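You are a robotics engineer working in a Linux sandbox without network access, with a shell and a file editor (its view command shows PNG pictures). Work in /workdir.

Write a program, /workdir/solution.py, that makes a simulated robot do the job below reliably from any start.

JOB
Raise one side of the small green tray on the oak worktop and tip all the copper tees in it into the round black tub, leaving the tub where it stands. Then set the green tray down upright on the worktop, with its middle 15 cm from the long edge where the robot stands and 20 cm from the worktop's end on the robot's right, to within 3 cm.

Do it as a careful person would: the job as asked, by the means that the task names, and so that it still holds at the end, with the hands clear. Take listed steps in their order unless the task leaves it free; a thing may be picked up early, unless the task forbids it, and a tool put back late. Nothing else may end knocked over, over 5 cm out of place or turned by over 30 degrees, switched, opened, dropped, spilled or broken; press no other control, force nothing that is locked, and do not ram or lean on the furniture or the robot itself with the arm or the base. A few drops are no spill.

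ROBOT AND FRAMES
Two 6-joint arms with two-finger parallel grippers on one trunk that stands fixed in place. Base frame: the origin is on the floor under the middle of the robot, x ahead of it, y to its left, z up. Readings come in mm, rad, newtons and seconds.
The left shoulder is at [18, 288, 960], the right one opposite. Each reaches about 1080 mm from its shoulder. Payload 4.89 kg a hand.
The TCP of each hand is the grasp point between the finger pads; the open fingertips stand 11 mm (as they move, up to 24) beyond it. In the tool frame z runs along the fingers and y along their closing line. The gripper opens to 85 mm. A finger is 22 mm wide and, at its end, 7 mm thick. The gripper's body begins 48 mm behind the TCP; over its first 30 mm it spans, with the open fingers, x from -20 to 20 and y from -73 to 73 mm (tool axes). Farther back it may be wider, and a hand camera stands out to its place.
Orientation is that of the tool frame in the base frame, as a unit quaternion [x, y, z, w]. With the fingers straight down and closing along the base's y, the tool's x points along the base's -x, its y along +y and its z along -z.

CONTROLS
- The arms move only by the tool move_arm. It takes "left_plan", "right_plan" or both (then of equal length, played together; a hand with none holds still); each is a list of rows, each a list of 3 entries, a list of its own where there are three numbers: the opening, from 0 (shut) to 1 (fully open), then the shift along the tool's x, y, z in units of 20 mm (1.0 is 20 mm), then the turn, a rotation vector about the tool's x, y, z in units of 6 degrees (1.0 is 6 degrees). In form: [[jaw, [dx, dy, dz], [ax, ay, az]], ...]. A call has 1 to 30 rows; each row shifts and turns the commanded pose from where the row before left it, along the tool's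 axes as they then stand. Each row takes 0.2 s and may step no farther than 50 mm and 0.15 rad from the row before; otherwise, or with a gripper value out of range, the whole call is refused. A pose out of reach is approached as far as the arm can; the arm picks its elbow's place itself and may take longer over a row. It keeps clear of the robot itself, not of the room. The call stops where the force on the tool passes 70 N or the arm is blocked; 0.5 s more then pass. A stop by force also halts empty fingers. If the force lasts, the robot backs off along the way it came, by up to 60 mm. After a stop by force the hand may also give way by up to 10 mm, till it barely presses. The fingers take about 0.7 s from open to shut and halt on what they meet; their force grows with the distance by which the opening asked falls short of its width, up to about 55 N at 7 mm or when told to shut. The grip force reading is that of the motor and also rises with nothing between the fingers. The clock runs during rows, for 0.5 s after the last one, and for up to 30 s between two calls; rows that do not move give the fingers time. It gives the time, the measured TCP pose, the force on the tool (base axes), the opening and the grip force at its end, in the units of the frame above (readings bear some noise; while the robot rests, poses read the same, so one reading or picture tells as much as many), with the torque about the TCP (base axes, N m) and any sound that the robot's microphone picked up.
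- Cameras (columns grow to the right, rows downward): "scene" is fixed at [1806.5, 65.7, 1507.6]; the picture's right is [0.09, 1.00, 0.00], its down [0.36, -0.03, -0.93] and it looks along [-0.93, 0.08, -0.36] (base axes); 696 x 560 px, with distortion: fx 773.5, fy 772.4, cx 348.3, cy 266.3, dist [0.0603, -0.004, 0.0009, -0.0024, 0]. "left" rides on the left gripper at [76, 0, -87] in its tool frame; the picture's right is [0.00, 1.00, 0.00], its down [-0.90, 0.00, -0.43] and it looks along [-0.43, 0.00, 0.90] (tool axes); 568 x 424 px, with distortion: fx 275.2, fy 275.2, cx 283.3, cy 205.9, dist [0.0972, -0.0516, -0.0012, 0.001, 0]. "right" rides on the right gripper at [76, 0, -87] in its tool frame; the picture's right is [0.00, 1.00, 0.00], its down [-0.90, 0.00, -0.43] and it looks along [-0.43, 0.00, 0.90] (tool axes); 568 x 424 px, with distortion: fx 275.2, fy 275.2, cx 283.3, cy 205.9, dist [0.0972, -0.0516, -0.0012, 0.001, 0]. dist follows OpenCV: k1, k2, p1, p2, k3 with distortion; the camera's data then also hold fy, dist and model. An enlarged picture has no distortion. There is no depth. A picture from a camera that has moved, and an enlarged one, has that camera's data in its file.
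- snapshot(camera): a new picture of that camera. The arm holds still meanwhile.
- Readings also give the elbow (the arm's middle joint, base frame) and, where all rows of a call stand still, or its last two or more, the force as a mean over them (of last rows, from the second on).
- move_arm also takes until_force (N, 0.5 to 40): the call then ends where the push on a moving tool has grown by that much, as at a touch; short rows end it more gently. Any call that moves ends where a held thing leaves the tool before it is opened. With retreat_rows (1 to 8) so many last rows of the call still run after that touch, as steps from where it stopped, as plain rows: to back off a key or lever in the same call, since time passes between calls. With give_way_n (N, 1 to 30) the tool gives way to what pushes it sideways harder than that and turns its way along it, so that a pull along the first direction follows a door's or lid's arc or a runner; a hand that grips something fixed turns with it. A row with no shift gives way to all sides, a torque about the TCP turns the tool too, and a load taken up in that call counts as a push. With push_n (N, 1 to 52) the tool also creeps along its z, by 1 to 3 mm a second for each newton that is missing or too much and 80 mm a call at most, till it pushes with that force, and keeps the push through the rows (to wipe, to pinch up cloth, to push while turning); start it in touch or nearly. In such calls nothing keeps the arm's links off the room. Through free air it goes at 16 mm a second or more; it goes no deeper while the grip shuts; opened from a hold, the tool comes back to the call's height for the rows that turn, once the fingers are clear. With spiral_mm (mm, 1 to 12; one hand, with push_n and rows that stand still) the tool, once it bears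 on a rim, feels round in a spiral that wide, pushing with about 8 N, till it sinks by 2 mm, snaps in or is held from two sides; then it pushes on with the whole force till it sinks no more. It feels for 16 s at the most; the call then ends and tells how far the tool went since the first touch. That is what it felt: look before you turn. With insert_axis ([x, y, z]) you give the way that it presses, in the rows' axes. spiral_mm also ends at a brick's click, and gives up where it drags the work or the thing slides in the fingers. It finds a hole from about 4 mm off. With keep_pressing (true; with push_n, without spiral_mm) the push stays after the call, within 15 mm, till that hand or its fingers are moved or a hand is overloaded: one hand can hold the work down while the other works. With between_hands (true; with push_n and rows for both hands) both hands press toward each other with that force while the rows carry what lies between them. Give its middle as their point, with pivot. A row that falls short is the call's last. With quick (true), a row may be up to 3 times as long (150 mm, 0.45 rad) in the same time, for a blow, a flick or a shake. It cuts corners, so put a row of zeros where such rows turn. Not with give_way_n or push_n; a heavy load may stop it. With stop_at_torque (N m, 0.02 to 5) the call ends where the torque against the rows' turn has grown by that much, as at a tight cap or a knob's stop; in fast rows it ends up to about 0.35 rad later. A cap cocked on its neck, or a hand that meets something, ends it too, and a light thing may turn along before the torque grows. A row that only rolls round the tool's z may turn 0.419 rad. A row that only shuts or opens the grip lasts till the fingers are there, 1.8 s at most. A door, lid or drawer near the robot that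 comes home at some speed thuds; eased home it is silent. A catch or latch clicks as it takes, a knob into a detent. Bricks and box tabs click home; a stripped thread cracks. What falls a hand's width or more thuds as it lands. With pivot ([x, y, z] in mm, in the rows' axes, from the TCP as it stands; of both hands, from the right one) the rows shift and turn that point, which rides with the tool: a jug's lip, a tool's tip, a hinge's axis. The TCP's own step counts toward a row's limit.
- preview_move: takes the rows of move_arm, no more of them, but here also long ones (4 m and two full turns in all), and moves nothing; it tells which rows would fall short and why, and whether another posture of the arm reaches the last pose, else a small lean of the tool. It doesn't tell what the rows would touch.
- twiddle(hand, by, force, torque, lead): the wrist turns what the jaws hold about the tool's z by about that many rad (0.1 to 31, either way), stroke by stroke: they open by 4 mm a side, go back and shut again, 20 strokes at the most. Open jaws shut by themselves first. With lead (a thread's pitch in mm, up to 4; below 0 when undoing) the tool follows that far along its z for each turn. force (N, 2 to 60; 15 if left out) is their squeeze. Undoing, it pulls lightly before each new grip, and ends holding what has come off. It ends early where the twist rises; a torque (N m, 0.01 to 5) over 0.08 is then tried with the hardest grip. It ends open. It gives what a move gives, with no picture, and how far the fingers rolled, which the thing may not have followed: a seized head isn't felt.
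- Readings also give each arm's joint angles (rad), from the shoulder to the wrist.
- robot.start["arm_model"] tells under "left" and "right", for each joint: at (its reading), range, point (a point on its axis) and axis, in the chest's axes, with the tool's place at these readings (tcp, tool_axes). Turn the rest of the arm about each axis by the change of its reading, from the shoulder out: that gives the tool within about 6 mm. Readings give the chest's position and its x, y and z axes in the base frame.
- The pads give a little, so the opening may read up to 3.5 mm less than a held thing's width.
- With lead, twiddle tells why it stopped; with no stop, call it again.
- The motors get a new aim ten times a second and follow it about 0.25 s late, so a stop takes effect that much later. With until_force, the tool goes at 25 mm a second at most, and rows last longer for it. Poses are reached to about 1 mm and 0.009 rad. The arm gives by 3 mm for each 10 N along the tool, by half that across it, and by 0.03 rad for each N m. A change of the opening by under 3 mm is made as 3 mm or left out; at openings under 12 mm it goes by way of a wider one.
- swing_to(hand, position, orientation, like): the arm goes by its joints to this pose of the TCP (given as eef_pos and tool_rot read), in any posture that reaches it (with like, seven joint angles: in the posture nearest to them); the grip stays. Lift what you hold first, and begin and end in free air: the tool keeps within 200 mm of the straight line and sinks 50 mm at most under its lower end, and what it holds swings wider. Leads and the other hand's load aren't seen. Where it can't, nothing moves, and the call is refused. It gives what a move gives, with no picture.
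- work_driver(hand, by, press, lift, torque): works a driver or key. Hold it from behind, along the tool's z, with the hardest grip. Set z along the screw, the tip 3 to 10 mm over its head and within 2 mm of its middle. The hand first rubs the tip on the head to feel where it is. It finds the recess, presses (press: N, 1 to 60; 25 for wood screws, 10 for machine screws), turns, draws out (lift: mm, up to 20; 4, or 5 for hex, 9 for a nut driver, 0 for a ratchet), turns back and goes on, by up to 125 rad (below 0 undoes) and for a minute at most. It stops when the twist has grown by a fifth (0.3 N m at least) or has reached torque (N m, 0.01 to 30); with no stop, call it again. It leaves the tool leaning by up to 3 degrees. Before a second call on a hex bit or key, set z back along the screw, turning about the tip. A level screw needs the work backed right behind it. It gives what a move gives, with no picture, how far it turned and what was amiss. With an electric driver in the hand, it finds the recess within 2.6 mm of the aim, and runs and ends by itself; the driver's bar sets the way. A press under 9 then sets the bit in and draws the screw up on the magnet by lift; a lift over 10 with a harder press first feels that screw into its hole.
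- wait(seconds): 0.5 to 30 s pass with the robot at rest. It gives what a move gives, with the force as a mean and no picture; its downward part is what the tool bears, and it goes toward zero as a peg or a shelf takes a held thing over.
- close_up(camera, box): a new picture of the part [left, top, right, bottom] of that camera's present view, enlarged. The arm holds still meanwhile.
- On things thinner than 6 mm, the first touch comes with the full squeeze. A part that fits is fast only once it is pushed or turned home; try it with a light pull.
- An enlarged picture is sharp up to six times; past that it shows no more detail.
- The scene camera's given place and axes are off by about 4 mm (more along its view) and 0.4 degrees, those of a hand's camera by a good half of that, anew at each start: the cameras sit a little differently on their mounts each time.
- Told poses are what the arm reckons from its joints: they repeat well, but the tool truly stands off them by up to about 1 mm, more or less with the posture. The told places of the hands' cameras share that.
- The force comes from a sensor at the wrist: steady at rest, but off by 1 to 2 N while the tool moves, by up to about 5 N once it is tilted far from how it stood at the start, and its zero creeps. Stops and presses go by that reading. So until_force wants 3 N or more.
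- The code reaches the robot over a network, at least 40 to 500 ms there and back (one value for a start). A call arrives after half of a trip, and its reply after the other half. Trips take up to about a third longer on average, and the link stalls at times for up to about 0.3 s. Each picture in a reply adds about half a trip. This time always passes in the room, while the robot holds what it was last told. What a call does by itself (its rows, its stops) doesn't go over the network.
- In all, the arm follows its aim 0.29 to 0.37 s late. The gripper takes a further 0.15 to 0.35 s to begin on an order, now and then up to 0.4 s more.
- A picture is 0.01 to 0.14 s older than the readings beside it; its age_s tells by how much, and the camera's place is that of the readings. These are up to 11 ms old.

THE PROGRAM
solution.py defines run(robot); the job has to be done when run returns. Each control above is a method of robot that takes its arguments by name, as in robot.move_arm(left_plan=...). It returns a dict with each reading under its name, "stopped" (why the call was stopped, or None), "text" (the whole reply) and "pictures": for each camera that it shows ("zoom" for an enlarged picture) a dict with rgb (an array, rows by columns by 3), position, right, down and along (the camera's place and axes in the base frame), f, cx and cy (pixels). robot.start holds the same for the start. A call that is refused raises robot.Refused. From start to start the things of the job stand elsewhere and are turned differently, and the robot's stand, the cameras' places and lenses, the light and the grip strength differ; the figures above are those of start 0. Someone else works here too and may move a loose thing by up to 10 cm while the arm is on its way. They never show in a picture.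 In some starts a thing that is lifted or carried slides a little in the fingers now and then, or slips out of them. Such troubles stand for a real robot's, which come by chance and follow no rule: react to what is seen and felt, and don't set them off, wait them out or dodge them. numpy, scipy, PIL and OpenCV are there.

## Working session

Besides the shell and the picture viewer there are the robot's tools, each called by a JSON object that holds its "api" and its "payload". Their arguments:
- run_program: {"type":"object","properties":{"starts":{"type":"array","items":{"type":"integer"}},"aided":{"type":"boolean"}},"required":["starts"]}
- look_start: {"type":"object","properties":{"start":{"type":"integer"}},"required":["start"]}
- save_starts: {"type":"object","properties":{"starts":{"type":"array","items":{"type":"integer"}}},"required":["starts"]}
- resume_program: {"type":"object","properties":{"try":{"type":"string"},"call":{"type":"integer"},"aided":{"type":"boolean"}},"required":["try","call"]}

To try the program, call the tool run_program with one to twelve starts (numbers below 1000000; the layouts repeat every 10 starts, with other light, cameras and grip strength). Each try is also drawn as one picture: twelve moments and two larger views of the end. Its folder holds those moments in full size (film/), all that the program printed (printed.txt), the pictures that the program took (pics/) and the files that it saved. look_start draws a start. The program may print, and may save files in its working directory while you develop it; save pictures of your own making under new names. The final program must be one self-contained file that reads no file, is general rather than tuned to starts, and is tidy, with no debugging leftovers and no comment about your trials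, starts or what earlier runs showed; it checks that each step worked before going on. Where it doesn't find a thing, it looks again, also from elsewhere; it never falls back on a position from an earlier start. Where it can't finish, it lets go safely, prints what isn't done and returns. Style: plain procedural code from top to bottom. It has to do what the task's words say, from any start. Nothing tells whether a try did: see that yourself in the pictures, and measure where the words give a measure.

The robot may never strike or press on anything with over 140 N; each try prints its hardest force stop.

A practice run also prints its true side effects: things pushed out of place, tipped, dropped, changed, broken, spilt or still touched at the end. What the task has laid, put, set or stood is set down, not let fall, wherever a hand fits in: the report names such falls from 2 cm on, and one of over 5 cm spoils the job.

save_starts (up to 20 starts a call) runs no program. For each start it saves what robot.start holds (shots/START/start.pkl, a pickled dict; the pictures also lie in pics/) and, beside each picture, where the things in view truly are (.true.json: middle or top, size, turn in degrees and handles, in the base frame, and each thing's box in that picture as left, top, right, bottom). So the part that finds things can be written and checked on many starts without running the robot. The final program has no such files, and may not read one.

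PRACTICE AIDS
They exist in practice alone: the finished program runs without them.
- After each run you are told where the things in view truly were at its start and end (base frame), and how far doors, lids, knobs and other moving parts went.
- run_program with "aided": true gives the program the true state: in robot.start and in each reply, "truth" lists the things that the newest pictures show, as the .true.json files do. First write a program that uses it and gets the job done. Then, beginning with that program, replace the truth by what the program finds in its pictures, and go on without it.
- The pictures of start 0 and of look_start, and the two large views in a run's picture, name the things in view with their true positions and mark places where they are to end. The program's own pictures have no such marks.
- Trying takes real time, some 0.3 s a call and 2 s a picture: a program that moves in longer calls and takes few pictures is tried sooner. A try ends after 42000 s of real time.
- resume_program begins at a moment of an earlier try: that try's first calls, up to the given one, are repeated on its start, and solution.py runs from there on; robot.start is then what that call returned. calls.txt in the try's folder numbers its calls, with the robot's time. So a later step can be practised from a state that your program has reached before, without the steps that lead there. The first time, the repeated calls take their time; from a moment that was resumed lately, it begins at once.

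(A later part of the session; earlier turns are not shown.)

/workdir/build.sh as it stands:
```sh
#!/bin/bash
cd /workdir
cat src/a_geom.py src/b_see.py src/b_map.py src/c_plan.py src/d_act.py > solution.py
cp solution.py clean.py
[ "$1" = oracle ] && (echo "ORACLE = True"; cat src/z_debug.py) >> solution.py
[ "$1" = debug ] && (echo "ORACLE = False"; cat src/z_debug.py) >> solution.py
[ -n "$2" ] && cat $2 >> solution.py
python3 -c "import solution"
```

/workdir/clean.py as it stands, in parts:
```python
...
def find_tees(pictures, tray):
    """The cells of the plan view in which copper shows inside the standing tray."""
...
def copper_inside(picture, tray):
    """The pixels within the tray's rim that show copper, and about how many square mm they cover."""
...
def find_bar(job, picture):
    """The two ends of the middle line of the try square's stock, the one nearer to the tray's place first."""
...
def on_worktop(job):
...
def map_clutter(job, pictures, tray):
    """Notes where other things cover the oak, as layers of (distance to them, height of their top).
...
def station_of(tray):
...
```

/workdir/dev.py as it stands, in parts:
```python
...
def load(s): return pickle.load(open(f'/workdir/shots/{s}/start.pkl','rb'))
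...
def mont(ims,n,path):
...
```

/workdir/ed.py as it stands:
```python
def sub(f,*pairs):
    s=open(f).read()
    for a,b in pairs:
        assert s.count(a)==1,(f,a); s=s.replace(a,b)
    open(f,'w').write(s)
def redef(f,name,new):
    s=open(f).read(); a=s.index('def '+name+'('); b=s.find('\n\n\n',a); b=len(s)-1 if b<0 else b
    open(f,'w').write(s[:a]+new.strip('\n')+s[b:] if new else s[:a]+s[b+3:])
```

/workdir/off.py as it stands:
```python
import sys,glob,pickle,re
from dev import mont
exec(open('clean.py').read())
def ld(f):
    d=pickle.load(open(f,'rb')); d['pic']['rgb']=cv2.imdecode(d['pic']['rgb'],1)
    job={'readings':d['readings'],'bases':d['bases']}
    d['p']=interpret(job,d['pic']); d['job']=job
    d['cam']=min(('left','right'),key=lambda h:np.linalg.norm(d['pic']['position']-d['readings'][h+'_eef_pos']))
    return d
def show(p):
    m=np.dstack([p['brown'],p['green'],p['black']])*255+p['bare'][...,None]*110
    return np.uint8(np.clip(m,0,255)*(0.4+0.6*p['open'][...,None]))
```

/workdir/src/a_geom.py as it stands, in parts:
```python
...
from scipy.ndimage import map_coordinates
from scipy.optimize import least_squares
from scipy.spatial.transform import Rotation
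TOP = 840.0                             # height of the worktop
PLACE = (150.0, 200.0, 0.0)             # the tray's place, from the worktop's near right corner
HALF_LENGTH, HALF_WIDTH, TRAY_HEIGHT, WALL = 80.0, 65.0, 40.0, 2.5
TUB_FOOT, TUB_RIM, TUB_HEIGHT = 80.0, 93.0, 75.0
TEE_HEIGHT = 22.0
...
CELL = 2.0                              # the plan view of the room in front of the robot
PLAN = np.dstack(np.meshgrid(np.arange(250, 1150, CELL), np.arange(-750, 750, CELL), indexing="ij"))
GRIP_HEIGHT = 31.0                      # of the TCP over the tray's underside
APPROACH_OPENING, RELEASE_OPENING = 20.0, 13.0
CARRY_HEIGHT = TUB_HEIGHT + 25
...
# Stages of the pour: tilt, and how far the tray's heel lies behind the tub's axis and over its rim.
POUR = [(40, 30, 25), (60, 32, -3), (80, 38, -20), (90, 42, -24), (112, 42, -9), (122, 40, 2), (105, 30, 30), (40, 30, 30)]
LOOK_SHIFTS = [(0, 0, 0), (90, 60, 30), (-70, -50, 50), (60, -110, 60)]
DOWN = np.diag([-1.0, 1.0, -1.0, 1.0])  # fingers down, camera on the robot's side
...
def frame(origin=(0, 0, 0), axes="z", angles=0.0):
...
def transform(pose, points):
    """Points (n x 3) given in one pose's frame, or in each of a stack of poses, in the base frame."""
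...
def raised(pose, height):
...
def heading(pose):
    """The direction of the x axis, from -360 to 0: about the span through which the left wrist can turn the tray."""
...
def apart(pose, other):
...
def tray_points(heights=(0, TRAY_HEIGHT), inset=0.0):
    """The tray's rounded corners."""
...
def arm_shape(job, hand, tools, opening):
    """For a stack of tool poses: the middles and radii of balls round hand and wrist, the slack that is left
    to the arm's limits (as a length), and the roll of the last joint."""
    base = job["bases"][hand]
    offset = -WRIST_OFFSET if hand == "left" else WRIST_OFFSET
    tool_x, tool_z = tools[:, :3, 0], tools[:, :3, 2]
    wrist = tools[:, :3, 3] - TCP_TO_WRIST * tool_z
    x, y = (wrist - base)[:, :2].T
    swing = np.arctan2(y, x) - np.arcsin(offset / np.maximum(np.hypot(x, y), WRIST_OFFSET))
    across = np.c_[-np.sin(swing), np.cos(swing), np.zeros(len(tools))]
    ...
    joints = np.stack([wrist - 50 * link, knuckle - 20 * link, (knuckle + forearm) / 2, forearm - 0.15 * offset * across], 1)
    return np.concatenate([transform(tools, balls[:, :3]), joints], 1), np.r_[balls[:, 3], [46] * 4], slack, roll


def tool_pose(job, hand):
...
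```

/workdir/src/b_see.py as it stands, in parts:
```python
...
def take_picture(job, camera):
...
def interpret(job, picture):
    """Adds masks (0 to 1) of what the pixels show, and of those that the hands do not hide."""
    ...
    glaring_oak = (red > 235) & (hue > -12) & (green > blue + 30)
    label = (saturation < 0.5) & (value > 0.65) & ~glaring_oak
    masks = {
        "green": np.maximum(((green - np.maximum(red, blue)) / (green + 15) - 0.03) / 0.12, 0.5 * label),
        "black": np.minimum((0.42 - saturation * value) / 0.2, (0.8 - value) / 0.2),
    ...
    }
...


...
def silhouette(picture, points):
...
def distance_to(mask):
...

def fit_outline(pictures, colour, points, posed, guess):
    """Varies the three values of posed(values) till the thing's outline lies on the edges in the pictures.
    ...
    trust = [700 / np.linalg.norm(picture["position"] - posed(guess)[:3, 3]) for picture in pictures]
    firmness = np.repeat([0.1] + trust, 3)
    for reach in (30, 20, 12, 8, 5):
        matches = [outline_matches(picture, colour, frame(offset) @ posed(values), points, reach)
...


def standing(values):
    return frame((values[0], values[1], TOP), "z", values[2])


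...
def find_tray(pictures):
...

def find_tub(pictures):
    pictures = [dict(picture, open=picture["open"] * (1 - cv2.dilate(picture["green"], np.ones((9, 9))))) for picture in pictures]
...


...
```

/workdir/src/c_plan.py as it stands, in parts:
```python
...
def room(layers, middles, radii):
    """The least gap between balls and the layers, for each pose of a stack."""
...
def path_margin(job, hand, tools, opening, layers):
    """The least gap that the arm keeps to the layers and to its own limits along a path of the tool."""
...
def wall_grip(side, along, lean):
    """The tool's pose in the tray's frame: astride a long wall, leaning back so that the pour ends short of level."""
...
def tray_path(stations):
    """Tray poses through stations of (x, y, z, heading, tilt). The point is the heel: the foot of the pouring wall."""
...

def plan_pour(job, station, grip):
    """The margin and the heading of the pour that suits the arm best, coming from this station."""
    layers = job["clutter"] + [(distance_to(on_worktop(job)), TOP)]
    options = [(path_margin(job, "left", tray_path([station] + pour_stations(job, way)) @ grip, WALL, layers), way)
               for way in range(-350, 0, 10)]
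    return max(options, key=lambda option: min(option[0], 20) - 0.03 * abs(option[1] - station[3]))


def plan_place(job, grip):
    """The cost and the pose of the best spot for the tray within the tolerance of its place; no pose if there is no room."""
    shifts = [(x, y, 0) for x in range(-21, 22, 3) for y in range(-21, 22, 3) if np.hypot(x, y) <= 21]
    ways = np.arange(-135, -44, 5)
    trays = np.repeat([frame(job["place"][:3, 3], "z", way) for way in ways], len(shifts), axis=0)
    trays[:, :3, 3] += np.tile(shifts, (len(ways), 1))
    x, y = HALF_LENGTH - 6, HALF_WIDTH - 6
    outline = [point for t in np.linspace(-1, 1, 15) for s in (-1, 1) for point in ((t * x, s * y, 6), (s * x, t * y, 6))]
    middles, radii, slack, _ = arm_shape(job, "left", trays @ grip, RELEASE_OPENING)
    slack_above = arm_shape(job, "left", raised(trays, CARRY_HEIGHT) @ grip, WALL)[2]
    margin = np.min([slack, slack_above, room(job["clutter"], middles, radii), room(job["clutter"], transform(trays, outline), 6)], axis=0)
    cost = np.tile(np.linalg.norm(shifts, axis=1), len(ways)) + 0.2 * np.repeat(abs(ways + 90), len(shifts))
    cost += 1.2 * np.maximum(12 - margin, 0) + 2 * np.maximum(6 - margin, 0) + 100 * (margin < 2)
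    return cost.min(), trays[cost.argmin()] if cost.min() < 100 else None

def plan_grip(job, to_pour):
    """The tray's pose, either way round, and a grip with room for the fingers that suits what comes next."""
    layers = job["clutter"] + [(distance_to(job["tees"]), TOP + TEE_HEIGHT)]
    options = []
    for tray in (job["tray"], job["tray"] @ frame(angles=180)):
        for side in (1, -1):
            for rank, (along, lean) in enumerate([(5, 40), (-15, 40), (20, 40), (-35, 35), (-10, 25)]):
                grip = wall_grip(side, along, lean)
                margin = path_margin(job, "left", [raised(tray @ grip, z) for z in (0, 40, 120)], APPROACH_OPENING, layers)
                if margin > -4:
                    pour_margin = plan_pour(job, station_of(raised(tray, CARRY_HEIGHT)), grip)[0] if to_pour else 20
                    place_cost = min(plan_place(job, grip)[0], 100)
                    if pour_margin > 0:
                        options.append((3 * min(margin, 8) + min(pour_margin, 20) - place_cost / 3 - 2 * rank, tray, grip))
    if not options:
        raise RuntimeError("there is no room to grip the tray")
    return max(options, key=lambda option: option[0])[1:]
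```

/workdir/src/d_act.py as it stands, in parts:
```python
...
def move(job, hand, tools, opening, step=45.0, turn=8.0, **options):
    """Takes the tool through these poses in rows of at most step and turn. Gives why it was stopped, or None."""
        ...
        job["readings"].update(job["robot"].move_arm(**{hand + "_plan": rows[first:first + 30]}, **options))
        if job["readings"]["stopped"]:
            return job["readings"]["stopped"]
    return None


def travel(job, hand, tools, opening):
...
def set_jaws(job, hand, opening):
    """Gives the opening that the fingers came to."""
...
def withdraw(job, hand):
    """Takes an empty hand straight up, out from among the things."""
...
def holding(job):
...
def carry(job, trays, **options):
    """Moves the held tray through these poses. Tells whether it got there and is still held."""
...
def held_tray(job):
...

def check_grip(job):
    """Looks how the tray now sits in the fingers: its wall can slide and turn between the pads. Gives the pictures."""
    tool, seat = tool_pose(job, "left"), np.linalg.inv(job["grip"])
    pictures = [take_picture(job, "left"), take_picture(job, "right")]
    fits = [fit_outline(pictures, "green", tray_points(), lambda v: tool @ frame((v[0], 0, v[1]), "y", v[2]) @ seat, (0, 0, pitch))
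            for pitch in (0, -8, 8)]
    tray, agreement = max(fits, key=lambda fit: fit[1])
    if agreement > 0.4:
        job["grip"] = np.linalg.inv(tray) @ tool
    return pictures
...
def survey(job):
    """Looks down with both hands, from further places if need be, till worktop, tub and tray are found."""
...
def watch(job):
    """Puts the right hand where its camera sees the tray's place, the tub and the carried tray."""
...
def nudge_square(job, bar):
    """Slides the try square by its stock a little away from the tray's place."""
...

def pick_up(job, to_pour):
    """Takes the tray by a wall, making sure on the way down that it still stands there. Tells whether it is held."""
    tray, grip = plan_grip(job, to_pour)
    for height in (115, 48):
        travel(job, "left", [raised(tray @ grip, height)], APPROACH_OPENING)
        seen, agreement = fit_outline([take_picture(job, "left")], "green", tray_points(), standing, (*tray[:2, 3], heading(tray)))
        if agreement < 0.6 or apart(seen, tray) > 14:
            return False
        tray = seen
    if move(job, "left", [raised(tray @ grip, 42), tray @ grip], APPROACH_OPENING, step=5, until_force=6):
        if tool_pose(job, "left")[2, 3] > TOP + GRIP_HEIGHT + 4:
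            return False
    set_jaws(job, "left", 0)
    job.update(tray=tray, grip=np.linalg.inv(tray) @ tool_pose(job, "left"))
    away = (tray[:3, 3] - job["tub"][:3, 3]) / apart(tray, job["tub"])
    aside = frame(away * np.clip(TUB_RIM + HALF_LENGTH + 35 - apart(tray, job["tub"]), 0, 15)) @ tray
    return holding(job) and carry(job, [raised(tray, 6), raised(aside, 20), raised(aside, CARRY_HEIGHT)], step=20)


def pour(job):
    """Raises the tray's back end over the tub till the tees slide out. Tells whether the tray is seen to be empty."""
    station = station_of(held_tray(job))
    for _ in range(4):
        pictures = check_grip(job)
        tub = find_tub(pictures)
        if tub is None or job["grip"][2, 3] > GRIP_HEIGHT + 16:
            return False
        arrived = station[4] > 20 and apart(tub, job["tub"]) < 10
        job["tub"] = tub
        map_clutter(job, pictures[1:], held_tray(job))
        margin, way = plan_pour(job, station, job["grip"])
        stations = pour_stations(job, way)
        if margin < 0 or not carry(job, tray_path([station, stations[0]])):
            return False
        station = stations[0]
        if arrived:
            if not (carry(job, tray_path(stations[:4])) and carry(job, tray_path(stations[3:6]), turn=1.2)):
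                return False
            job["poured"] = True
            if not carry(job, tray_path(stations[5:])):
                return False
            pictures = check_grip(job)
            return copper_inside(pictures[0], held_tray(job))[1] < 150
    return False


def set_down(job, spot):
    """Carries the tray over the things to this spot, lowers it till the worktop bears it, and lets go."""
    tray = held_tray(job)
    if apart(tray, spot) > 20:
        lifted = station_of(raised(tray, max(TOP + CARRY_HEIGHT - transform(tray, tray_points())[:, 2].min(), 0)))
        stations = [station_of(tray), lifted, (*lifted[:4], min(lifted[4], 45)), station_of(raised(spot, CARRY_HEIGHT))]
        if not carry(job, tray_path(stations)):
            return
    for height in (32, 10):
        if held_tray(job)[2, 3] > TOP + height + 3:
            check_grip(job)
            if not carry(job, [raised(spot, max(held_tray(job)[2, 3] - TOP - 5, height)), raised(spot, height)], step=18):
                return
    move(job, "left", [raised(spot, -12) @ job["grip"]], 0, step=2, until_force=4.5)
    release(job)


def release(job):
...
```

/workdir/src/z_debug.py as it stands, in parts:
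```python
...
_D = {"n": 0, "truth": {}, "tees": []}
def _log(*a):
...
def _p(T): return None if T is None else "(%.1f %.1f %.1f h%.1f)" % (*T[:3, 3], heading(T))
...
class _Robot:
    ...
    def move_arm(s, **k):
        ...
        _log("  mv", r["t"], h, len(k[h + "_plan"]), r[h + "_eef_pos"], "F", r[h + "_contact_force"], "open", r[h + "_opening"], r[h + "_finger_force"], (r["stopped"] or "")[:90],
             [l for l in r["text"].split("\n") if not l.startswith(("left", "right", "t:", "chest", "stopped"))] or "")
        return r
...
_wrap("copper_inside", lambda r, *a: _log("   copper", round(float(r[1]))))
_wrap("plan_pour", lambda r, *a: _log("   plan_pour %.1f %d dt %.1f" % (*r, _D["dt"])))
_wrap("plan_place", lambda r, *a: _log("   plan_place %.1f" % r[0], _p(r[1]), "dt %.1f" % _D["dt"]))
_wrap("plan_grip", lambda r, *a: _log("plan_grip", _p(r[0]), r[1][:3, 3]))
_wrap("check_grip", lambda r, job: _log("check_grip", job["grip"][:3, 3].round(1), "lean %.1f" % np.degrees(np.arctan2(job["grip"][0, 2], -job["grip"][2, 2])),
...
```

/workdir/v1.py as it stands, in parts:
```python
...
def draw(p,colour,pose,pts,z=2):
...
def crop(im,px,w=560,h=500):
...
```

View /tmp/v.png

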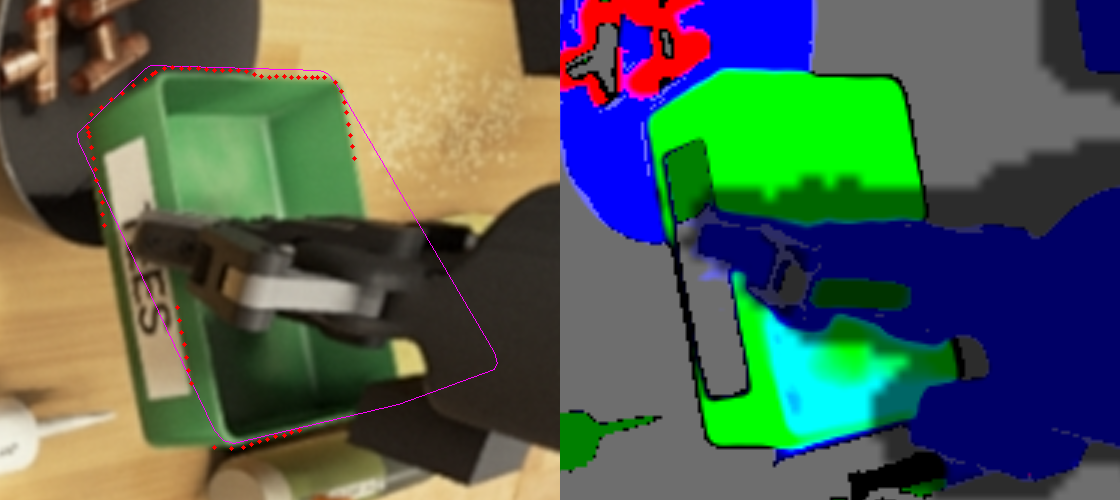

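```bash
cd /workdir && cat > /tmp/e3.py <<'E'
import sys; sys.path.insert(0,'/workdir')
from ed import *
sub('src/a_geom.py',('import least_squares','import least_squares, minimize'))
sub('src/b_see.py',
('''np.maximum(((green - np.maximum(red, blue)) / (green + 15) - 0.03) / 0.12, 0.5 * label),''','''((green - np.maximum(red, blue)) / (green + 15) - 0.03) / 0.12,'''),
('''    label = (saturation < 0.5) & (value > 0.65) & ~glaring_oak
''',''),
('def fit_outline(pictures, colour, points, posed, guess):','def fit_outline(pictures, colour, points, posed, guess, reaches=(30, 20, 12, 8, 5)):'),
('for reach in (30, 20, 12, 8, 5):','for reach in reaches:'),
('[0.1] + trust','[0.25] + trust'),
('''def standing(values):''','''def green_area(pictures, tray):
    """The square mm of green within the tray's silhouette, less a share of those that show something else."""
    return sum(cv2.sumElems(silhouette(picture, transform(tray, tray_points())) * picture["open"] * (picture["green"] - 0.3))[0]
               * (np.linalg.norm(tray[:3, 3] - picture["position"]) / picture["f"]) ** 2 for picture in pictures)


def standing(values):'''))
redef('src/d_act.py','check_grip','''
def check_grip(job):
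    """Looks how the tray now sits in the fingers: its wall can slide and turn between the pads. Gives the pictures."""
    pictures = [take_picture(job, "left"), take_picture(job, "right")]
    tray = find_held_tray(pictures, tool_pose(job, "left"), job["grip"])
    if tray is not None:
        job["grip"] = np.linalg.inv(tray) @ tool_pose(job, "left")
    return pictures
''')
sub('src/b_see.py',('''def find_tub(pictures):''','''def find_held_tray(pictures, tool, grip):
    def slid(values):
        return tool @ frame((values[0], 0, values[1]), "y", values[2]) @ np.linalg.inv(grip)

    rough = minimize(lambda v: 0.5 * v @ v - green_area(pictures, slid(v)), np.zeros(3), method="Nelder-Mead",
                     options={"initial_simplex": np.vstack([np.full(3, -3), 9 * np.eye(3)]), "xatol": 0.5, "fatol": 20}).x
    tray, agreement = fit_outline(pictures, "green", tray_points(), slid, rough, (8, 5))
    return tray if agreement > 0.4 else None


def find_tub(pictures):'''),
('''    """The square mm of green within the tray's silhouette, less a share of those that show something else."""
    return sum(cv2.sumElems(silhouette(picture, transform(tray, tray_points())) * picture["open"] * (picture["green"] - 0.3))[0]
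               * (np.linalg.norm(tray[:3, 3] - picture["position"]) / picture["f"]) ** 2 for picture in pictures)
''','''    """The pixels of green within the tray's silhouette, less a share of those that show something else."""
    return [np.vdot(silhouette(picture, transform(tray, tray_points())) * picture["open"], picture["green"] - 0.3) for picture in pictures]
'''),
('''    rough = minimize(lambda v: 0.5 * v @ v - green_area(pictures, slid(v)),''','''    pixel_areas = [(np.linalg.norm(tool[:3, 3] - picture["position"]) / picture["f"]) ** 2 for picture in pictures]
    rough = minimize(lambda v: 0.5 * v @ v - np.dot(pixel_areas, green_area(pictures, slid(v))),'''))
E
python3 /tmp/e3.py && ./build.sh; R="runs/007_start3[0-5] runs/007_start1[68] runs/006_start*"
time (python3 t_g.py ';rough, (8, 5)=>rough, (12, 8, 5)' $R > /tmp/a.txt & python3 t_g.py 'rough, (8, 5))=>rough, (8,)); tray=slid(rough);rough, (8, 5)=>rough, (5,)' $R > /tmp/b.txt 2>&1; wait); cat /tmp/a.txt /tmp/b.txt
```

```text
 
  rms [3.8 3.9 2.7] max [11.7 14.9 15.3] 69
   [('30', 19, -8, 6, 1, 727), ('32', 11, -5, 15, 15, 467), ('32', 14, -4, 11, -6, 174), ('34', 18, 6, -6, -1, 757), ('35', 15, -3, -2, 5, 409), ('16', 25, 12, -11, 0, 738), ('10', 7, 7, -9, 2, 734), ('10', 13, -4, 1, 6, 343)]
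rough, (8, 5)=>rough, (12, 8, 5) 
  rms [3.7 3.9 2.7] max [11.8 14.8 15.3] 69
   [('30', 19, -8, 6, 1, 727), ('32', 11, -5, 15, 15, 467), ('32', 14, -4, 11, -6, 174), ('34', 18, 6, -6, -1, 757), ('35', 15, -3, -2, 5, 409), ('16', 25, 12, -11, 0, 738), ('10', 7, 7, -9, 2, 733), ('10', 13, -4, 1, 6, 343)]
rough, (8, 5))=>rough, (8,)) 
  rms [3.7 3.7 2.9] max [11.1 14.6 15.3] 69
   [('30', 7, -6, 6, 1, 711), ('30', 13, -7, 6, -2, 746), ('30', 19, -7, 5, 0, 726), ('32', 11, -5, 15, 15, 467), ('32', 14, -4, 11, -6, 174), ('32', 15, -1, -1, 5, 413), ('35', 15, -3, -2, 5, 409), ('16', 25, 11, -10, 1, 737), ('10', 7, 7, -8, 2, 733), ('10', 13, -4, 2, 7, 343), ('10', 15, -1, -4, -5, 415), ('t7', 7, 7, -9, 1, 687), ('t7', 13, -3, 0, 5, 341)]
Traceback (most recent call last):
  File "/workdir/t_g.py", line 14, in <module>
    if ab: a,b=ab.split('=>'); assert a in s; s=s.replace(a,b)
           ^^^
ValueError: not enough values to unpack (expected 2, got 1)
real	0m19.991s
user	0m29.434s
sys	0m1.387s
```

```bash
cd /workdir && cat > v2.py <<'E'
exec(open("v1.py").read().split("if __name")[0])
ims=[]
for n in (9,11,):
    l,r=ld(f'runs/007_start32/p{n-1:02d}.pkl'),ld(f'runs/007_start32/p{n:02d}.pkl')
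    job=dict(r['job'],grip=r['grip']); tool=tool_pose(job,'left'); P=[l['p'],r['p']]
    h=find_held_tray(P,tool,r['grip']); t=r['truth']['tees tray']
    T=frame(t['centre'],'ZY',(-180,t['tilt']))@frame((0,0,-20))
    print(l['truth']['tees tray'],t,green_area(P,h),green_area(P,T),(np.linalg.inv(T)@tool)[:3,3],station_of(h))
    ims+= [draw(P[0],'green',T,tray_points(),1)[0],crop(*draw(P[1],'green',T,tray_points(),3)),crop(*draw(P[1],'green',h,tray_points(),3))]
mont(ims,3,'/tmp/v.png')
E
python3 v2.py
```

```text
{'name': 'tees tray', 'centre': [652.0, -16.0, 997.0], 'size': [160.0, 130.0, 40.0], 'yaw': 0.0, 'tilt': 34, 'foot_top_z': [935.0, 1058.0]} {'name': 'tees tray', 'centre': [652.0, -16.0, 996.0], 'size': [160.0, 130.0, 40.0], 'yaw': 0.0, 'tilt': 34, 'foot_top_z': [935.0, 1057.0]} [np.float32(21292.672), np.float32(2097.9995)] [np.float32(21134.766), np.float32(1993.333)] [ 4.57207705 63.7        41.29779593] (np.float64(598.5812517882657), np.float64(-15.670457681473748), np.float64(935.9272705519895), np.float64(-180.06991589787313), np.float64(35.275694330299224))
{'name': 'tees tray', 'centre': [656.0, -16.0, 993.0], 'size': [160.0, 130.0, 40.0], 'yaw': 0.0, 'tilt': 21, 'foot_top_z': [945.0, 1041.0]} {'name': 'tees tray', 'centre': [656.0, -16.0, 992.0], 'size': [160.0, 130.0, 40.0], 'yaw': 0.0, 'tilt': 22, 'foot_top_z': [944.0, 1041.0]} [np.float32(43424.605), np.float32(2759.4307)] [np.float32(43407.93), np.float32(2690.98)] [ 4.518198   64.4        45.12182093] (np.float64(599.5566836097137), np.float64(-16.751314815770368), np.float64(942.490732798399), np.float64(-179.721344909544), np.float64(37.32623706491507))
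```

View /tmp/v.png

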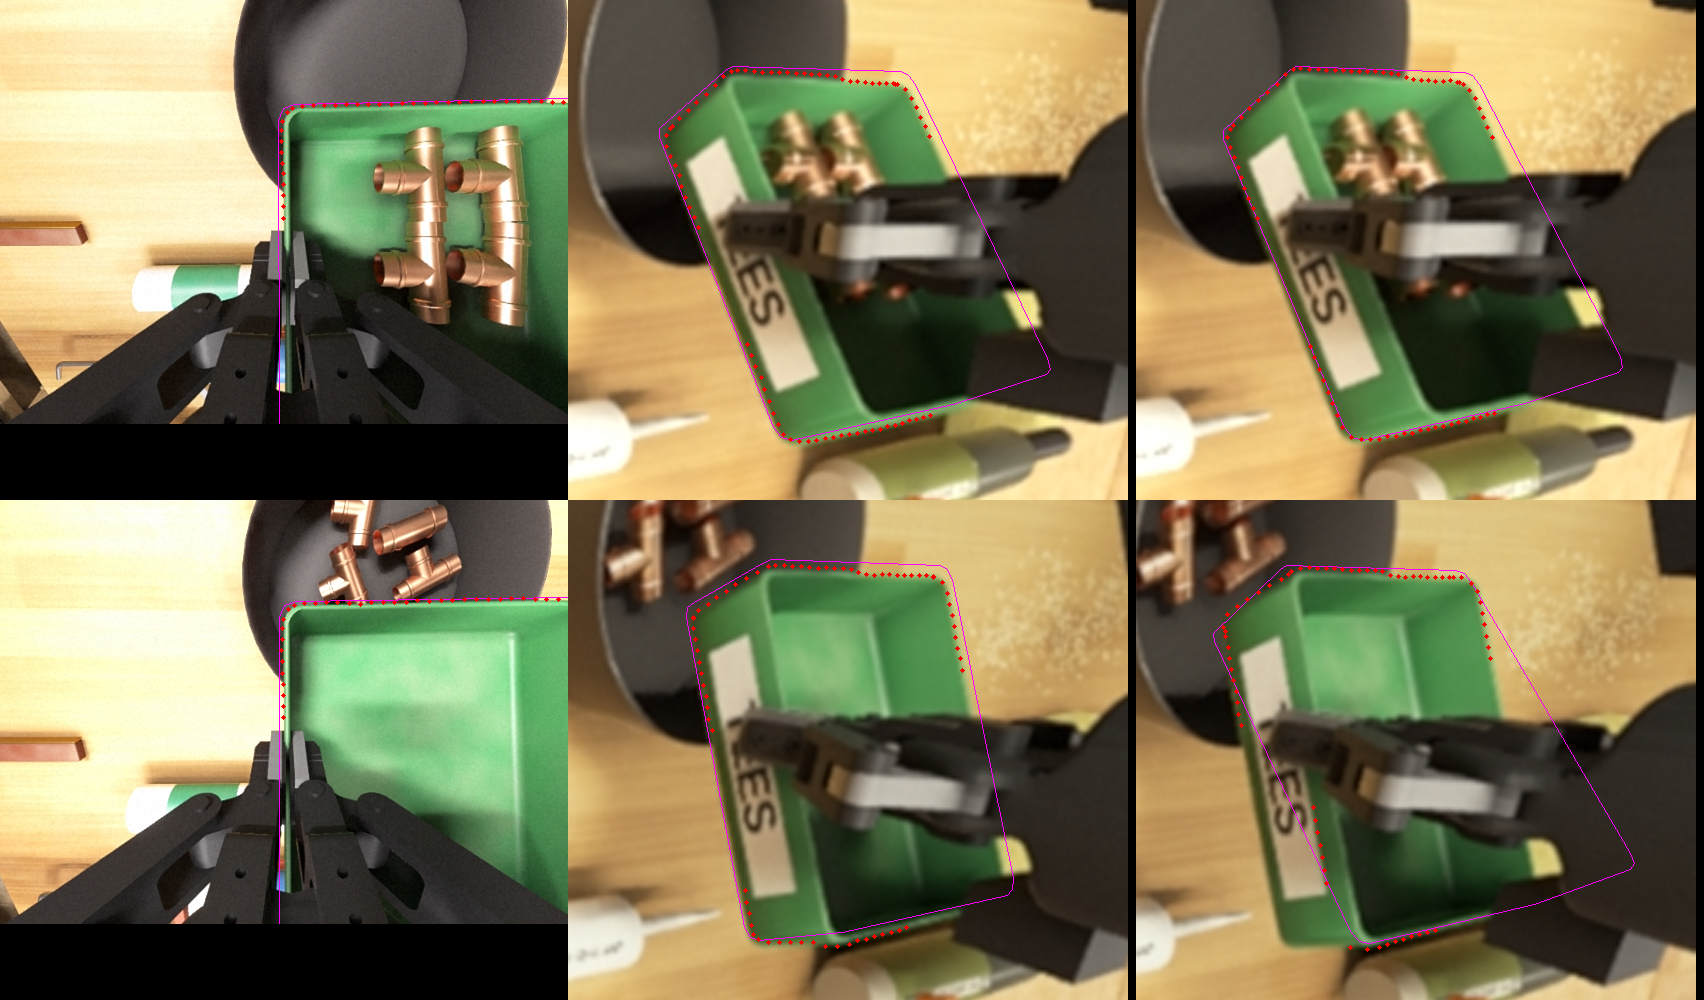

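```bash
cd /workdir && R="runs/007_start3[0-5] runs/007_start1[68] runs/006_start*"
time (python3 t_g.py '"green"] - 0.3=>"green"] - 0.1;"green"] - 0.3=>"green"] - 0.1|0.5 * v @ v=>0.2 * v @ v' $R > /tmp/a.txt & python3 t_g.py '"green"] - 0.3=>"green"] - 0.03;"green"] - 0.3=>"green"] - 0.1|- 0.03) / 0.12=>+ 0.02) / 0.12' $R > /tmp/b.txt 2>&1; wait); cat /tmp/a.txt /tmp/b.txt
```

```text
"green"] - 0.3=>"green"] - 0.1 
  rms [4.  3.6 1.9] max [13.4 11.4  5.9] 69
   [('30', 19, -8, 6, 1, 726), ('32', 7, -13, -7, 1, 711), ('32', 14, -4, 11, -6, 174), ('34', 18, 6, -6, -1, 757), ('35', 15, -3, -2, 5, 409), ('16', 25, 12, -11, 0, 738), ('10', 7, 7, -10, 2, 734), ('10', 13, -3, 1, 6, 344), ('t7', 7, 5, -6, 1, 684)]
"green"] - 0.3=>"green"] - 0.1|0.5 * v @ v=>0.2 * v @ v 
  rms [3.9 3.6 2. ] max [13.1 11.4  5.9] 69
   [('30', 19, -8, 6, 1, 726), ('32', 7, -13, -7, 1, 710), ('32', 14, -4, 11, -6, 174), ('34', 18, 6, -6, -1, 757), ('35', 15, -3, -2, 5, 409), ('16', 25, 12, -11, 0, 738), ('10', 7, 7, -9, 2, 734), ('10', 13, -3, 1, 6, 344), ('t7', 7, 5, -7, 1, 684)]
"green"] - 0.3=>"green"] - 0.03 
  rms [3.9 3.6 1.9] max [13.2 11.4  5.9] 69
   [('30', 19, -8, 6, 1, 727), ('32', 7, -13, -7, 1, 711), ('32', 14, -4, 11, -6, 174), ('34', 18, 6, -6, -1, 758), ('35', 15, -3, -2, 5, 409), ('16', 25, 10, -9, 0, 736), ('10', 7, 7, -9, 2, 734), ('10', 13, -3, 1, 6, 344), ('t7', 7, 5, -6, 1, 684)]
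"green"] - 0.3=>"green"] - 0.1|- 0.03) / 0.12=>+ 0.02) / 0.12 
  rms [4.  3.6 1.9] max [13.4 11.4  5.9] 69
   [('30', 19, -8, 6, 1, 726), ('32', 7, -13, -7, 1, 711), ('32', 14, -4, 11, -6, 174), ('34', 18, 6, -6, -1, 757), ('35', 15, -3, -2, 5, 409), ('16', 25, 12, -11, 0, 738), ('10', 7, 7, -10, 2, 734), ('10', 13, -3, 1, 6, 344), ('t7', 7, 5, -6, 1, 684)]
real	0m18.801s
user	0m35.372s
sys	0m1.389s
```

```bash
cd /workdir && sed -i 's/picture\["green"\] - 0.3)/picture["green"] - 0.1)/' src/b_see.py; grep -n " 49.0" runs/007_start32/calls.txt; cat > solution.py <<'E'
def run(robot):
    print(robot.start["text"]); print({k:v for k,v in robot.start.items() if k not in ("text","pictures","arm_model","truth")})
E
```

```text
24:24 49.0 s move_arm
```

{"api": "resume_program", "payload": {"try": "007_start32", "call": 24}}

```text
start 32: the program ran to its end; ended at 49 s after 0 calls; force stops 0; side effects: tee tray is still touched; picture: runs/009_start32/film.png
truly, at the start (base frame, mm): tees tray middle [620.0, 221.0, 860.0], turned 90.0 degrees; mixing tub middle [572.0, -16.0, 878.0], turned -128.0 degrees; copper tee middle [579.0, 185.0, 852.0], turned 86.0 degrees; copper tee middle [617.0, 188.0, 852.0], turned 90.0 degrees; copper tee middle [581.0, 239.0, 852.0], turned 91.0 degrees; copper tee middle [620.0, 242.0, 852.0], turned 90.0 degrees; oak worktop top [780.0, 150.0, 840.0], turned 90.0 degrees
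truly, at the end (base frame, mm): tees tray middle [659.0, -99.0, 975.0], turned 32.0 degrees; mixing tub middle [563.0, -13.0, 878.0], turned -127.0 degrees; copper tee middle [550.0, 32.0, 853.0], turned -62.0 degrees; copper tee middle [558.0, -35.0, 860.0], turned 31.0 degrees; copper tee middle [525.0, 9.0, 861.0], turned -70.0 degrees; copper tee middle [508.0, -28.0, 853.0], turned 174.0 degrees; oak worktop top [780.0, 150.0, 840.0], turned 90.0 degrees; fresh sealant cartridge middle [780.0, -83.0, 864.0], turned 90.0 degrees; loaded sealant cartridge middle [900.0, -33.0, 868.0], turned 90.0 degrees; try square middle [641.0, -369.0, 846.0], turned 90.0 degrees; sealant gun middle [955.0, -172.0, 866.0], turned 90.0 degrees; sealant gun trigger middle [975.0, -197.0, 854.0], turned to -0.0 degrees (shut 0.0, open 22.0)
truly, parts that move: hand extractor switch turns from 0 (shut) to 40 (open) degrees: -0 at the start, -0 to -0 on the way, -0 at the end; sealant gun trigger turns from 0 (shut) to 22 (open) degrees: -0 at the start, -0 to -0 on the way, -0 at the end
t: 49.0
left_eef_pos: [685.1, -157.4, 998.9]
left_tool_rot: [-0.27, 0.948, -0.048, -0.162]
left_contact_force: [-0.6, 0.5, -1.0]
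left_torque: [-0.14, -0.1, 0.04]
left_opening: 2.4
left_finger_force: 39.4
left_joint angles: [0.503, 1.206, 0.0, 0.019, 1.058, 1.274, 1.033]
left_elbow: [404.7, 223.0, 1111.1]
left hand out of reach, approached as far as the arm can: row 11 (row 11: joint 3 at its end (1 is at the shoulder); short by 7.0 mm and 0.035 rad)
right_eef_pos: [669.5, -359.9, 1159.8]
right_tool_rot: [-0.016, 0.969, 0.235, -0.069]
right_contact_force: [-0.2, -0.8, -1.3]
right_torque: [0.18, -0.02, -0.04]
right_opening: 85.2
right_finger_force: 0.1
right_joint angles: [-0.286, 0.351, 0.0, 1.11, 1.171, 1.164, -0.379]
right_elbow: [202.2, -454.1, 1358.9]
left joints allow a turn about the tool's z of: [4.014, -1.92]
chest position: [0.1, 0.0, 960.0]
chest axes: [[1.0, 0.0, -0.0001], [0.0, 1.0, 0.0001], [0.0001, -0.0001, 1.0]]
{'stopped': None, 't': 49.0, 'left_eef_pos': [685.1, -157.4, 998.9], 'left_tool_rot': [-0.27, 0.948, -0.048, -0.162], 'left_contact_force': [-0.6, 0.5, -1.0], 'left_torque': [-0.14, -0.1, 0.04], 'left_opening': 2.4, 'left_finger_force': 39.4, 'left_joint angles': [0.503, 1.206, 0.0, 0.019, 1.058, 1.274, 1.033], 'left_elbow': [404.7, 223.0, 1111.1], 'left hand out of reach, approached as far as the arm can': 'row 11 (row 11: joint 3 at its end (1 is at the shoulder); short by 7.0 mm and 0.035 rad)', 'right_eef_pos': [669.5, -359.9, 1159.8], 'right_tool_rot': [-0.016, 0.969, 0.235, -0.069], 'right_contact_force': [-0.2, -0.8, -1.3], 'right_torque': [0.18, -0.02, -0.04], 'right_opening': 85.2, 'right_finger_force': 0.1, 'right_joint angles': [-0.286, 0.351, 0.0, 1.11, 1.171, 1.164, -0.379], 'right_elbow': [202.2, -454.1, 1358.9], "left joints allow a turn about the tool's z of": [4.014, -1.92], 'chest position': [0.1, 0.0, 960.0], 'chest axes': [[1.0, 0.0, -0.0001], [0.0, 1.0, 0.0001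], [0.0001, -0.0001, 1.0]]}
```

```bash
cd /workdir && cat > /tmp/e4.py <<'E'
import sys; sys.path.insert(0,'/workdir')
from ed import *
sub('src/a_geom.py',
('[46] * 4]','46, 46, 52, 70]'),
('(112, 42, -9), (122, 40, 2), (105, 30, 30), (40, 30, 30)]','(112, 42, -9), (124, 40, 8), (136, 36, 32), (105, 30, 35), (40, 30, 30)]'),
('LOOK_SHIFTS =','''# Grips on a long wall, the preferred ones first: how far ahead of the tray's middle, and the fingers' lean.
GRIPS = [(-5, 47), (0, 40), (-20, 45), (20, 45), (-35, 35), (-5, 25)]
LOOK_SHIFTS ='''))
redef('src/c_plan.py','pour_stations','''
def pour_stations(job, way, lift):
    """The pour with this heading. The lift keeps the wrist off the worktop while the tray is tilted most."""
    heels = [(-behind, 0, TUB_HEIGHT + over + np.interp(tilt, (105, 136), (0, lift))) for tilt, behind, over in POUR]
    return [(*heel, way, stage[0]) for heel, stage in zip(transform(job["tub"] @ frame(angles=way), heels), POUR)]
''')
redef('src/c_plan.py','plan_pour','''
def plan_pour(job, station, grip):
    """The merit and the stations of the pour that suits the arm best, coming from this station; none if there is no room."""
    layers = job["clutter"] + [(distance_to(on_worktop(job)), TOP)]
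    options = [(-100, None)]
    for way in range(-350, 0, 10):
        for lift in (90, 70, 50, 30, 15, 0):
            stations = pour_stations(job, way, lift)
            margin = path_margin(job, "left", tray_path([station] + stations) @ grip, WALL, layers)
            if margin < 4:
                break
            options.append((min(margin, 18) - 0.15 * lift - 0.04 * abs(way - station[3]), stations))
    return max(options, key=lambda option: option[0])


def plan_route(job, start, end):
    """Stations from start to end that stay within reach: the tray may turn early or late, or pass nearer to the robot."""
    middle, turn = np.add(start, end) / 2, end[3] - start[3]
    routes = [[start, middle + (-nearer, 0, 0, early * turn, 0), end] for nearer in (0, 40, 80) for early in (0, 0.25, -0.25, 0.5, -0.5)]
    return max(routes, key=lambda route: min(path_margin(job, "left", tray_path(route) @ job["grip"], WALL, job["clutter"]), 12))
''')
sub('src/c_plan.py',('for x in range(-21, 22, 3) for y in range(-21, 22, 3) if np.hypot(x, y) <= 21]','for x in range(-18, 19, 3) for y in range(-18, 19, 3) if np.hypot(x, y) < 20]'))
redef('src/c_plan.py','plan_grip','''
def plan_grip(job, to_pour):
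    """The tray's pose, either way round, and a grip with room for the fingers that suits what comes next."""
    layers = job["clutter"] + [(distance_to(job["tees"]), TOP + TEE_HEIGHT)]
    options = []
    for side in (1, -1):
        for rank, (along, lean) in enumerate(GRIPS):
            grip = wall_grip(side, along, lean)
            place_cost, spot = plan_place(job, grip)
            for tray in (job["tray"], job["tray"] @ frame(angles=180)):
                margin = path_margin(job, "left", [raised(tray @ grip, z) for z in (0, 40, 120)], APPROACH_OPENING, layers)
                if margin < -4:
                    continue
                merit, goal = plan_pour(job, station_of(raised(tray, CARRY_HEIGHT)), grip) if to_pour else (0, spot)
                merit += 3 * min(margin, 8) - min(place_cost, 100) / 3 - 1.5 * rank
                merit -= 30 * sum(apart(tray @ grip, miss) < 15 for miss in job["missed grips"])
                if goal is not None:
                    options.append((merit, tray, grip))
    if not options:
        raise RuntimeError("there is no room to grip the tray and " + ("tip it" if to_pour else "set it down at its place"))
    return max(options, key=lambda option: option[0])[1:]
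''')
sub('src/d_act.py',
('''        if job["readings"]["stopped"]:
            return job["readings"]["stopped"]
    return None
''','''        if job["readings"]["stopped"]:
            return job["readings"]["stopped"]
    return "stopped short of its aim" if np.linalg.norm(tool_pose(job, hand)[:3, 3] - here[:3, 3]) > 12 else None
'''))
redef('src/d_act.py','pick_up','''
def pick_up(job, to_pour):
    """Takes the tray by a wall, making sure on the way down that tray and tub still stand there. Tells whether it is held."""
    tray, grip = plan_grip(job, to_pour)
    for height in (115, 48):
        travel(job, "left", [raised(tray @ grip, height)], APPROACH_OPENING)
        pictures = [take_picture(job, "left"), take_picture(job, "right")]
        seen, agreement = fit_outline(pictures[:1], "green", tray_points(), standing, (*tray[:2, 3], heading(tray)))
        tub = find_tub(pictures)
        if agreement < 0.6 or apart(seen, tray) > 14 or (tub is not None and apart(tub, job["tub"]) > 15):
            return False
        tray = seen
    move(job, "left", [raised(tray @ grip, 42), tray @ grip], APPROACH_OPENING, step=5, until_force=6)
    if tool_pose(job, "left")[2, 3] > TOP + GRIP_HEIGHT + 4 or not 1 < set_jaws(job, "left", 0) < 7:
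        job["missed grips"].append(tray @ grip)
        release(job)
        return False
    job.update(tray=tray, grip=np.linalg.inv(tray) @ tool_pose(job, "left"))
    away = (tray[:3, 3] - job["tub"][:3, 3]) / apart(tray, job["tub"])
    aside = frame(away * np.clip(TUB_RIM + HALF_LENGTH + 35 - apart(tray, job["tub"]), 0, 15)) @ tray
    return carry(job, [raised(tray, 6), raised(aside, 20), raised(aside, CARRY_HEIGHT)], step=20)
''')
redef('src/d_act.py','pour','''
def pour(job):
    """Raises the tray's back end over the tub till the tees slide out. Tells whether the tray is seen to be empty."""
    station, aimed = station_of(held_tray(job)), False
    for _ in range(6):
        stations = plan_pour(job, station, job["grip"])[1]
        if stations is None or job["grip"][2, 3] > GRIP_HEIGHT + 16:
            return False
        if aimed:
            job["poured"] = True
            if not (carry(job, tray_path([station] + stations[:4])) and carry(job, tray_path(stations[3:7]), turn=1.3)
                    and carry(job, tray_path(stations[6:]))):
                return False
        elif not carry(job, tray_path([station, stations[0]])):
            return False
        station = stations[0]
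        pictures = check_grip(job)
        tub = find_tub(pictures)
        if tub is not None:
            aimed, job["tub"] = apart(tub, job["tub"]) < 15, tub
            map_clutter(job, pictures[1:], held_tray(job))
        if job["poured"] and copper_inside(pictures[0], held_tray(job))[1] < 150:
            return True
        if tub is None:
            return False
    return False
''')
redef('src/d_act.py','set_down','''
def set_down(job, spot):
    """Carries the tray over the things to this spot, lowers it till the worktop bears it, and lets go."""
    tray = held_tray(job)
    if apart(tray, spot) > 20:
        lifted = station_of(raised(tray, max(TOP + CARRY_HEIGHT - transform(tray, tray_points())[:, 2].min(), 0)))
        route = plan_route(job, (*lifted[:4], min(lifted[4], 45)), station_of(raised(spot, CARRY_HEIGHT)))
        if not carry(job, tray_path([station_of(tray), lifted] + route)):
            return
    for height in (32, 10):
        if held_tray(job)[2, 3] > TOP + height + 3:
            check_grip(job)
            if not carry(job, [raised(spot, max(held_tray(job)[2, 3] - TOP - 5, height)), raised(spot, height)], step=18):
                return
    move(job, "left", [raised(spot, -16) @ job["grip"]], 0, step=2, until_force=4.5)
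    release(job)
''')
redef('src/d_act.py','do_job','''
def let_go(job):
    """Frees the left hand: a tray that it still holds goes back where it stood, or else straight down."""
    if holding(job):
        set_down(job, job["tray"])
    if holding(job):
        move(job, "left", [raised(tool_pose(job, "left"), TOP - held_tray(job)[2, 3] - 16)], 0, step=3, until_force=4.5)
    if job["grip"] is not None:
        release(job)


def do_job(job):
    """Looks, does what is still to do, and looks again, till the empty tray is seen standing at its place."""
    for _ in range(10):
        survey(job)
        job["emptied"] = job["poured"] and job["tees"].sum() * CELL ** 2 < 200
        if job["emptied"] and apart(job["tray"], job["place"]) < 24:
            return
        bar = None if job["nudged"] else find_bar(job, job["right view"])
        if bar is not None and plan_place(job, wall_grip(1, *GRIPS[1]))[0] > 22 and np.linalg.norm(bar[0] - job["place"][:2, 3]) < 110:
            nudge_square(job, bar)
            continue
        watch(job)
        if pick_up(job, not job["emptied"]) and (job["emptied"] or pour(job)):
            spot = plan_place(job, job["grip"])[1]
            if spot is not None:
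                set_down(job, spot)
        let_go(job)
    raise RuntimeError("too many attempts failed")
''')
redef('src/d_act.py','run','''
def run(robot):
    start = robot.start
    job = {"robot": robot, "readings": dict(start), "corner": None, "grip": None, "missed grips": [],
           "poured": False, "emptied": False, "nudged": False, "covered": np.zeros(PLAN.shape[:2], bool),
           "bases": {hand: np.add(start["chest position"], start["arm_model"][hand]["point"][0]) for hand in ("left", "right")}}
    job["right view"] = interpret(job, start["pictures"]["right"])
    try:
        do_job(job)
        print("The tees are tipped into the tub and the tray stands at its place.")
    except (RuntimeError, robot.Refused) as trouble:
        print(f"Stopped: {trouble}.")
        print("Not done: " + ("" if job["emptied"] else "tipping the tees into the tub, and ") + "setting the tray at its place.")
        let_go(job)
        withdraw(job, "left")
        withdraw(job, "right")
''')
sub('src/z_debug.py',('''_log("   plan_pour %.1f %d dt %.1f" % (*r, _D["dt"]))''','''_log("   plan_pour %.1f" % r[0], r[1] and (r[1][6][3], round(r[1][6][2] - 947)), "dt %.1f" % _D["dt"])'''),
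('''_log("plan_grip", _p(r[0]), r[1][:3, 3])''','''_log("plan_grip", _p(r[0]), r[1][:3, 3], "lean %.0f dt %.1f" % (np.degrees(np.arctan2(r[1][0, 2], -r[1][2, 2])), _D["dt"]))'''),
('''not l.startswith(("left", "right", "t:", "chest", "stopped"))]''','''not l.startswith(("left_", "right_", "left joints", "right joints", "t:", "chest", "stopped"))]'''))
E
python3 /tmp/e4.py && ./build.sh && cat > t_plan.py <<'E'
exec(open("off.py").read())
import time
for r in sys.argv[1:]:
    fs=sorted(glob.glob(r+'/p*.pkl')); raw=[pickle.load(open(f,'rb')) for f in fs]
    i=[i for i,d in enumerate(raw) if d['who']=='pick_up'][0]
    l,d=ld(fs[i-2]),ld(fs[i-1]); P=[l['p'],d['p']]; T=d['truth']; c=np.array(T['oak worktop']['top'])-(300,600,0)
    job=dict(d['job'],corner=standing((*c[:2],0)),tub=find_tub(P),tray=find_tray(P),covered=np.zeros(PLAN.shape[:2],bool)); job['missed grips']=[]
    job.update(place=job['corner']@frame(PLACE),tees=find_tees(P,job['tray'])); map_clutter(job,P,job['tray'])
    t0=time.process_time(); tray,grip=plan_grip(job,True); dt=time.process_time()-t0
    m,st=plan_pour(job,station_of(raised(tray,100)),grip); cost,spot=plan_place(job,grip); job['grip']=grip
    rt=spot is not None and plan_route(job,st[0],station_of(raised(spot,100)))
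    print(r[-2:],'tees',job['tees'].sum()*4,'h%.0f'%heading(tray),grip[:2,3],'lean %.0f'%np.degrees(np.arctan2(grip[0,2],-grip[2,2])),'pour %.0f'%m,st[6][3],round(st[6][2]-947),'place %.0f'%cost,spot is not None and ((spot-job['place'])[:2,3],round(heading(spot))),
      'route',rt and (np.round(rt[1]-np.add(rt[0],rt[2])/2)[[0,3]],round(path_margin(job,'left',tray_path(rt)@grip,WALL,job['clutter']))),'dt %.1f'%dt)
E
python3 t_plan.py runs/007_start3* & python3 t_plan.py runs/007_start[12]* runs/006_start*; wait
```

```text
16 tees 4300 h-270 [ -5.   -63.75] lean 47 pour 16 -210 0 place 2 (array([0., 0.]), -100) route (array([0., 0.]), 28) dt 2.8
18 tees 4916 h-270 [ -5.   -63.75] lean 47 pour 16 -210 0 place 148 False route False dt 2.9
23 tees 2064 h-270 [  0.   -63.75] lean 40 pour -7 -240 70 place 0 (array([0., 0.]), -90) route (array([-80.,  75.]), 9) dt 2.1Traceback (most recent call last):
  File "/workdir/t_plan.py", line 9, in <module>
    t0=time.process_time(); tray,grip=plan_grip(job,True); dt=time.process_time()-t0
                                      ~~~~~~~~~^^^^^^^^^^
  File "<string>", line 478, in plan_grip
RuntimeError: there is no room to grip the tray and tip it
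Traceback (most recent call last):
  File "/workdir/t_plan.py", line 9, in <module>
    t0=time.process_time(); tray,grip=plan_grip(job,True); dt=time.process_time()-t0
                                      ~~~~~~~~~^^^^^^^^^^
  File "<string>", line 478, in plan_grip
RuntimeError: there is no room to grip the tray and tip it
```

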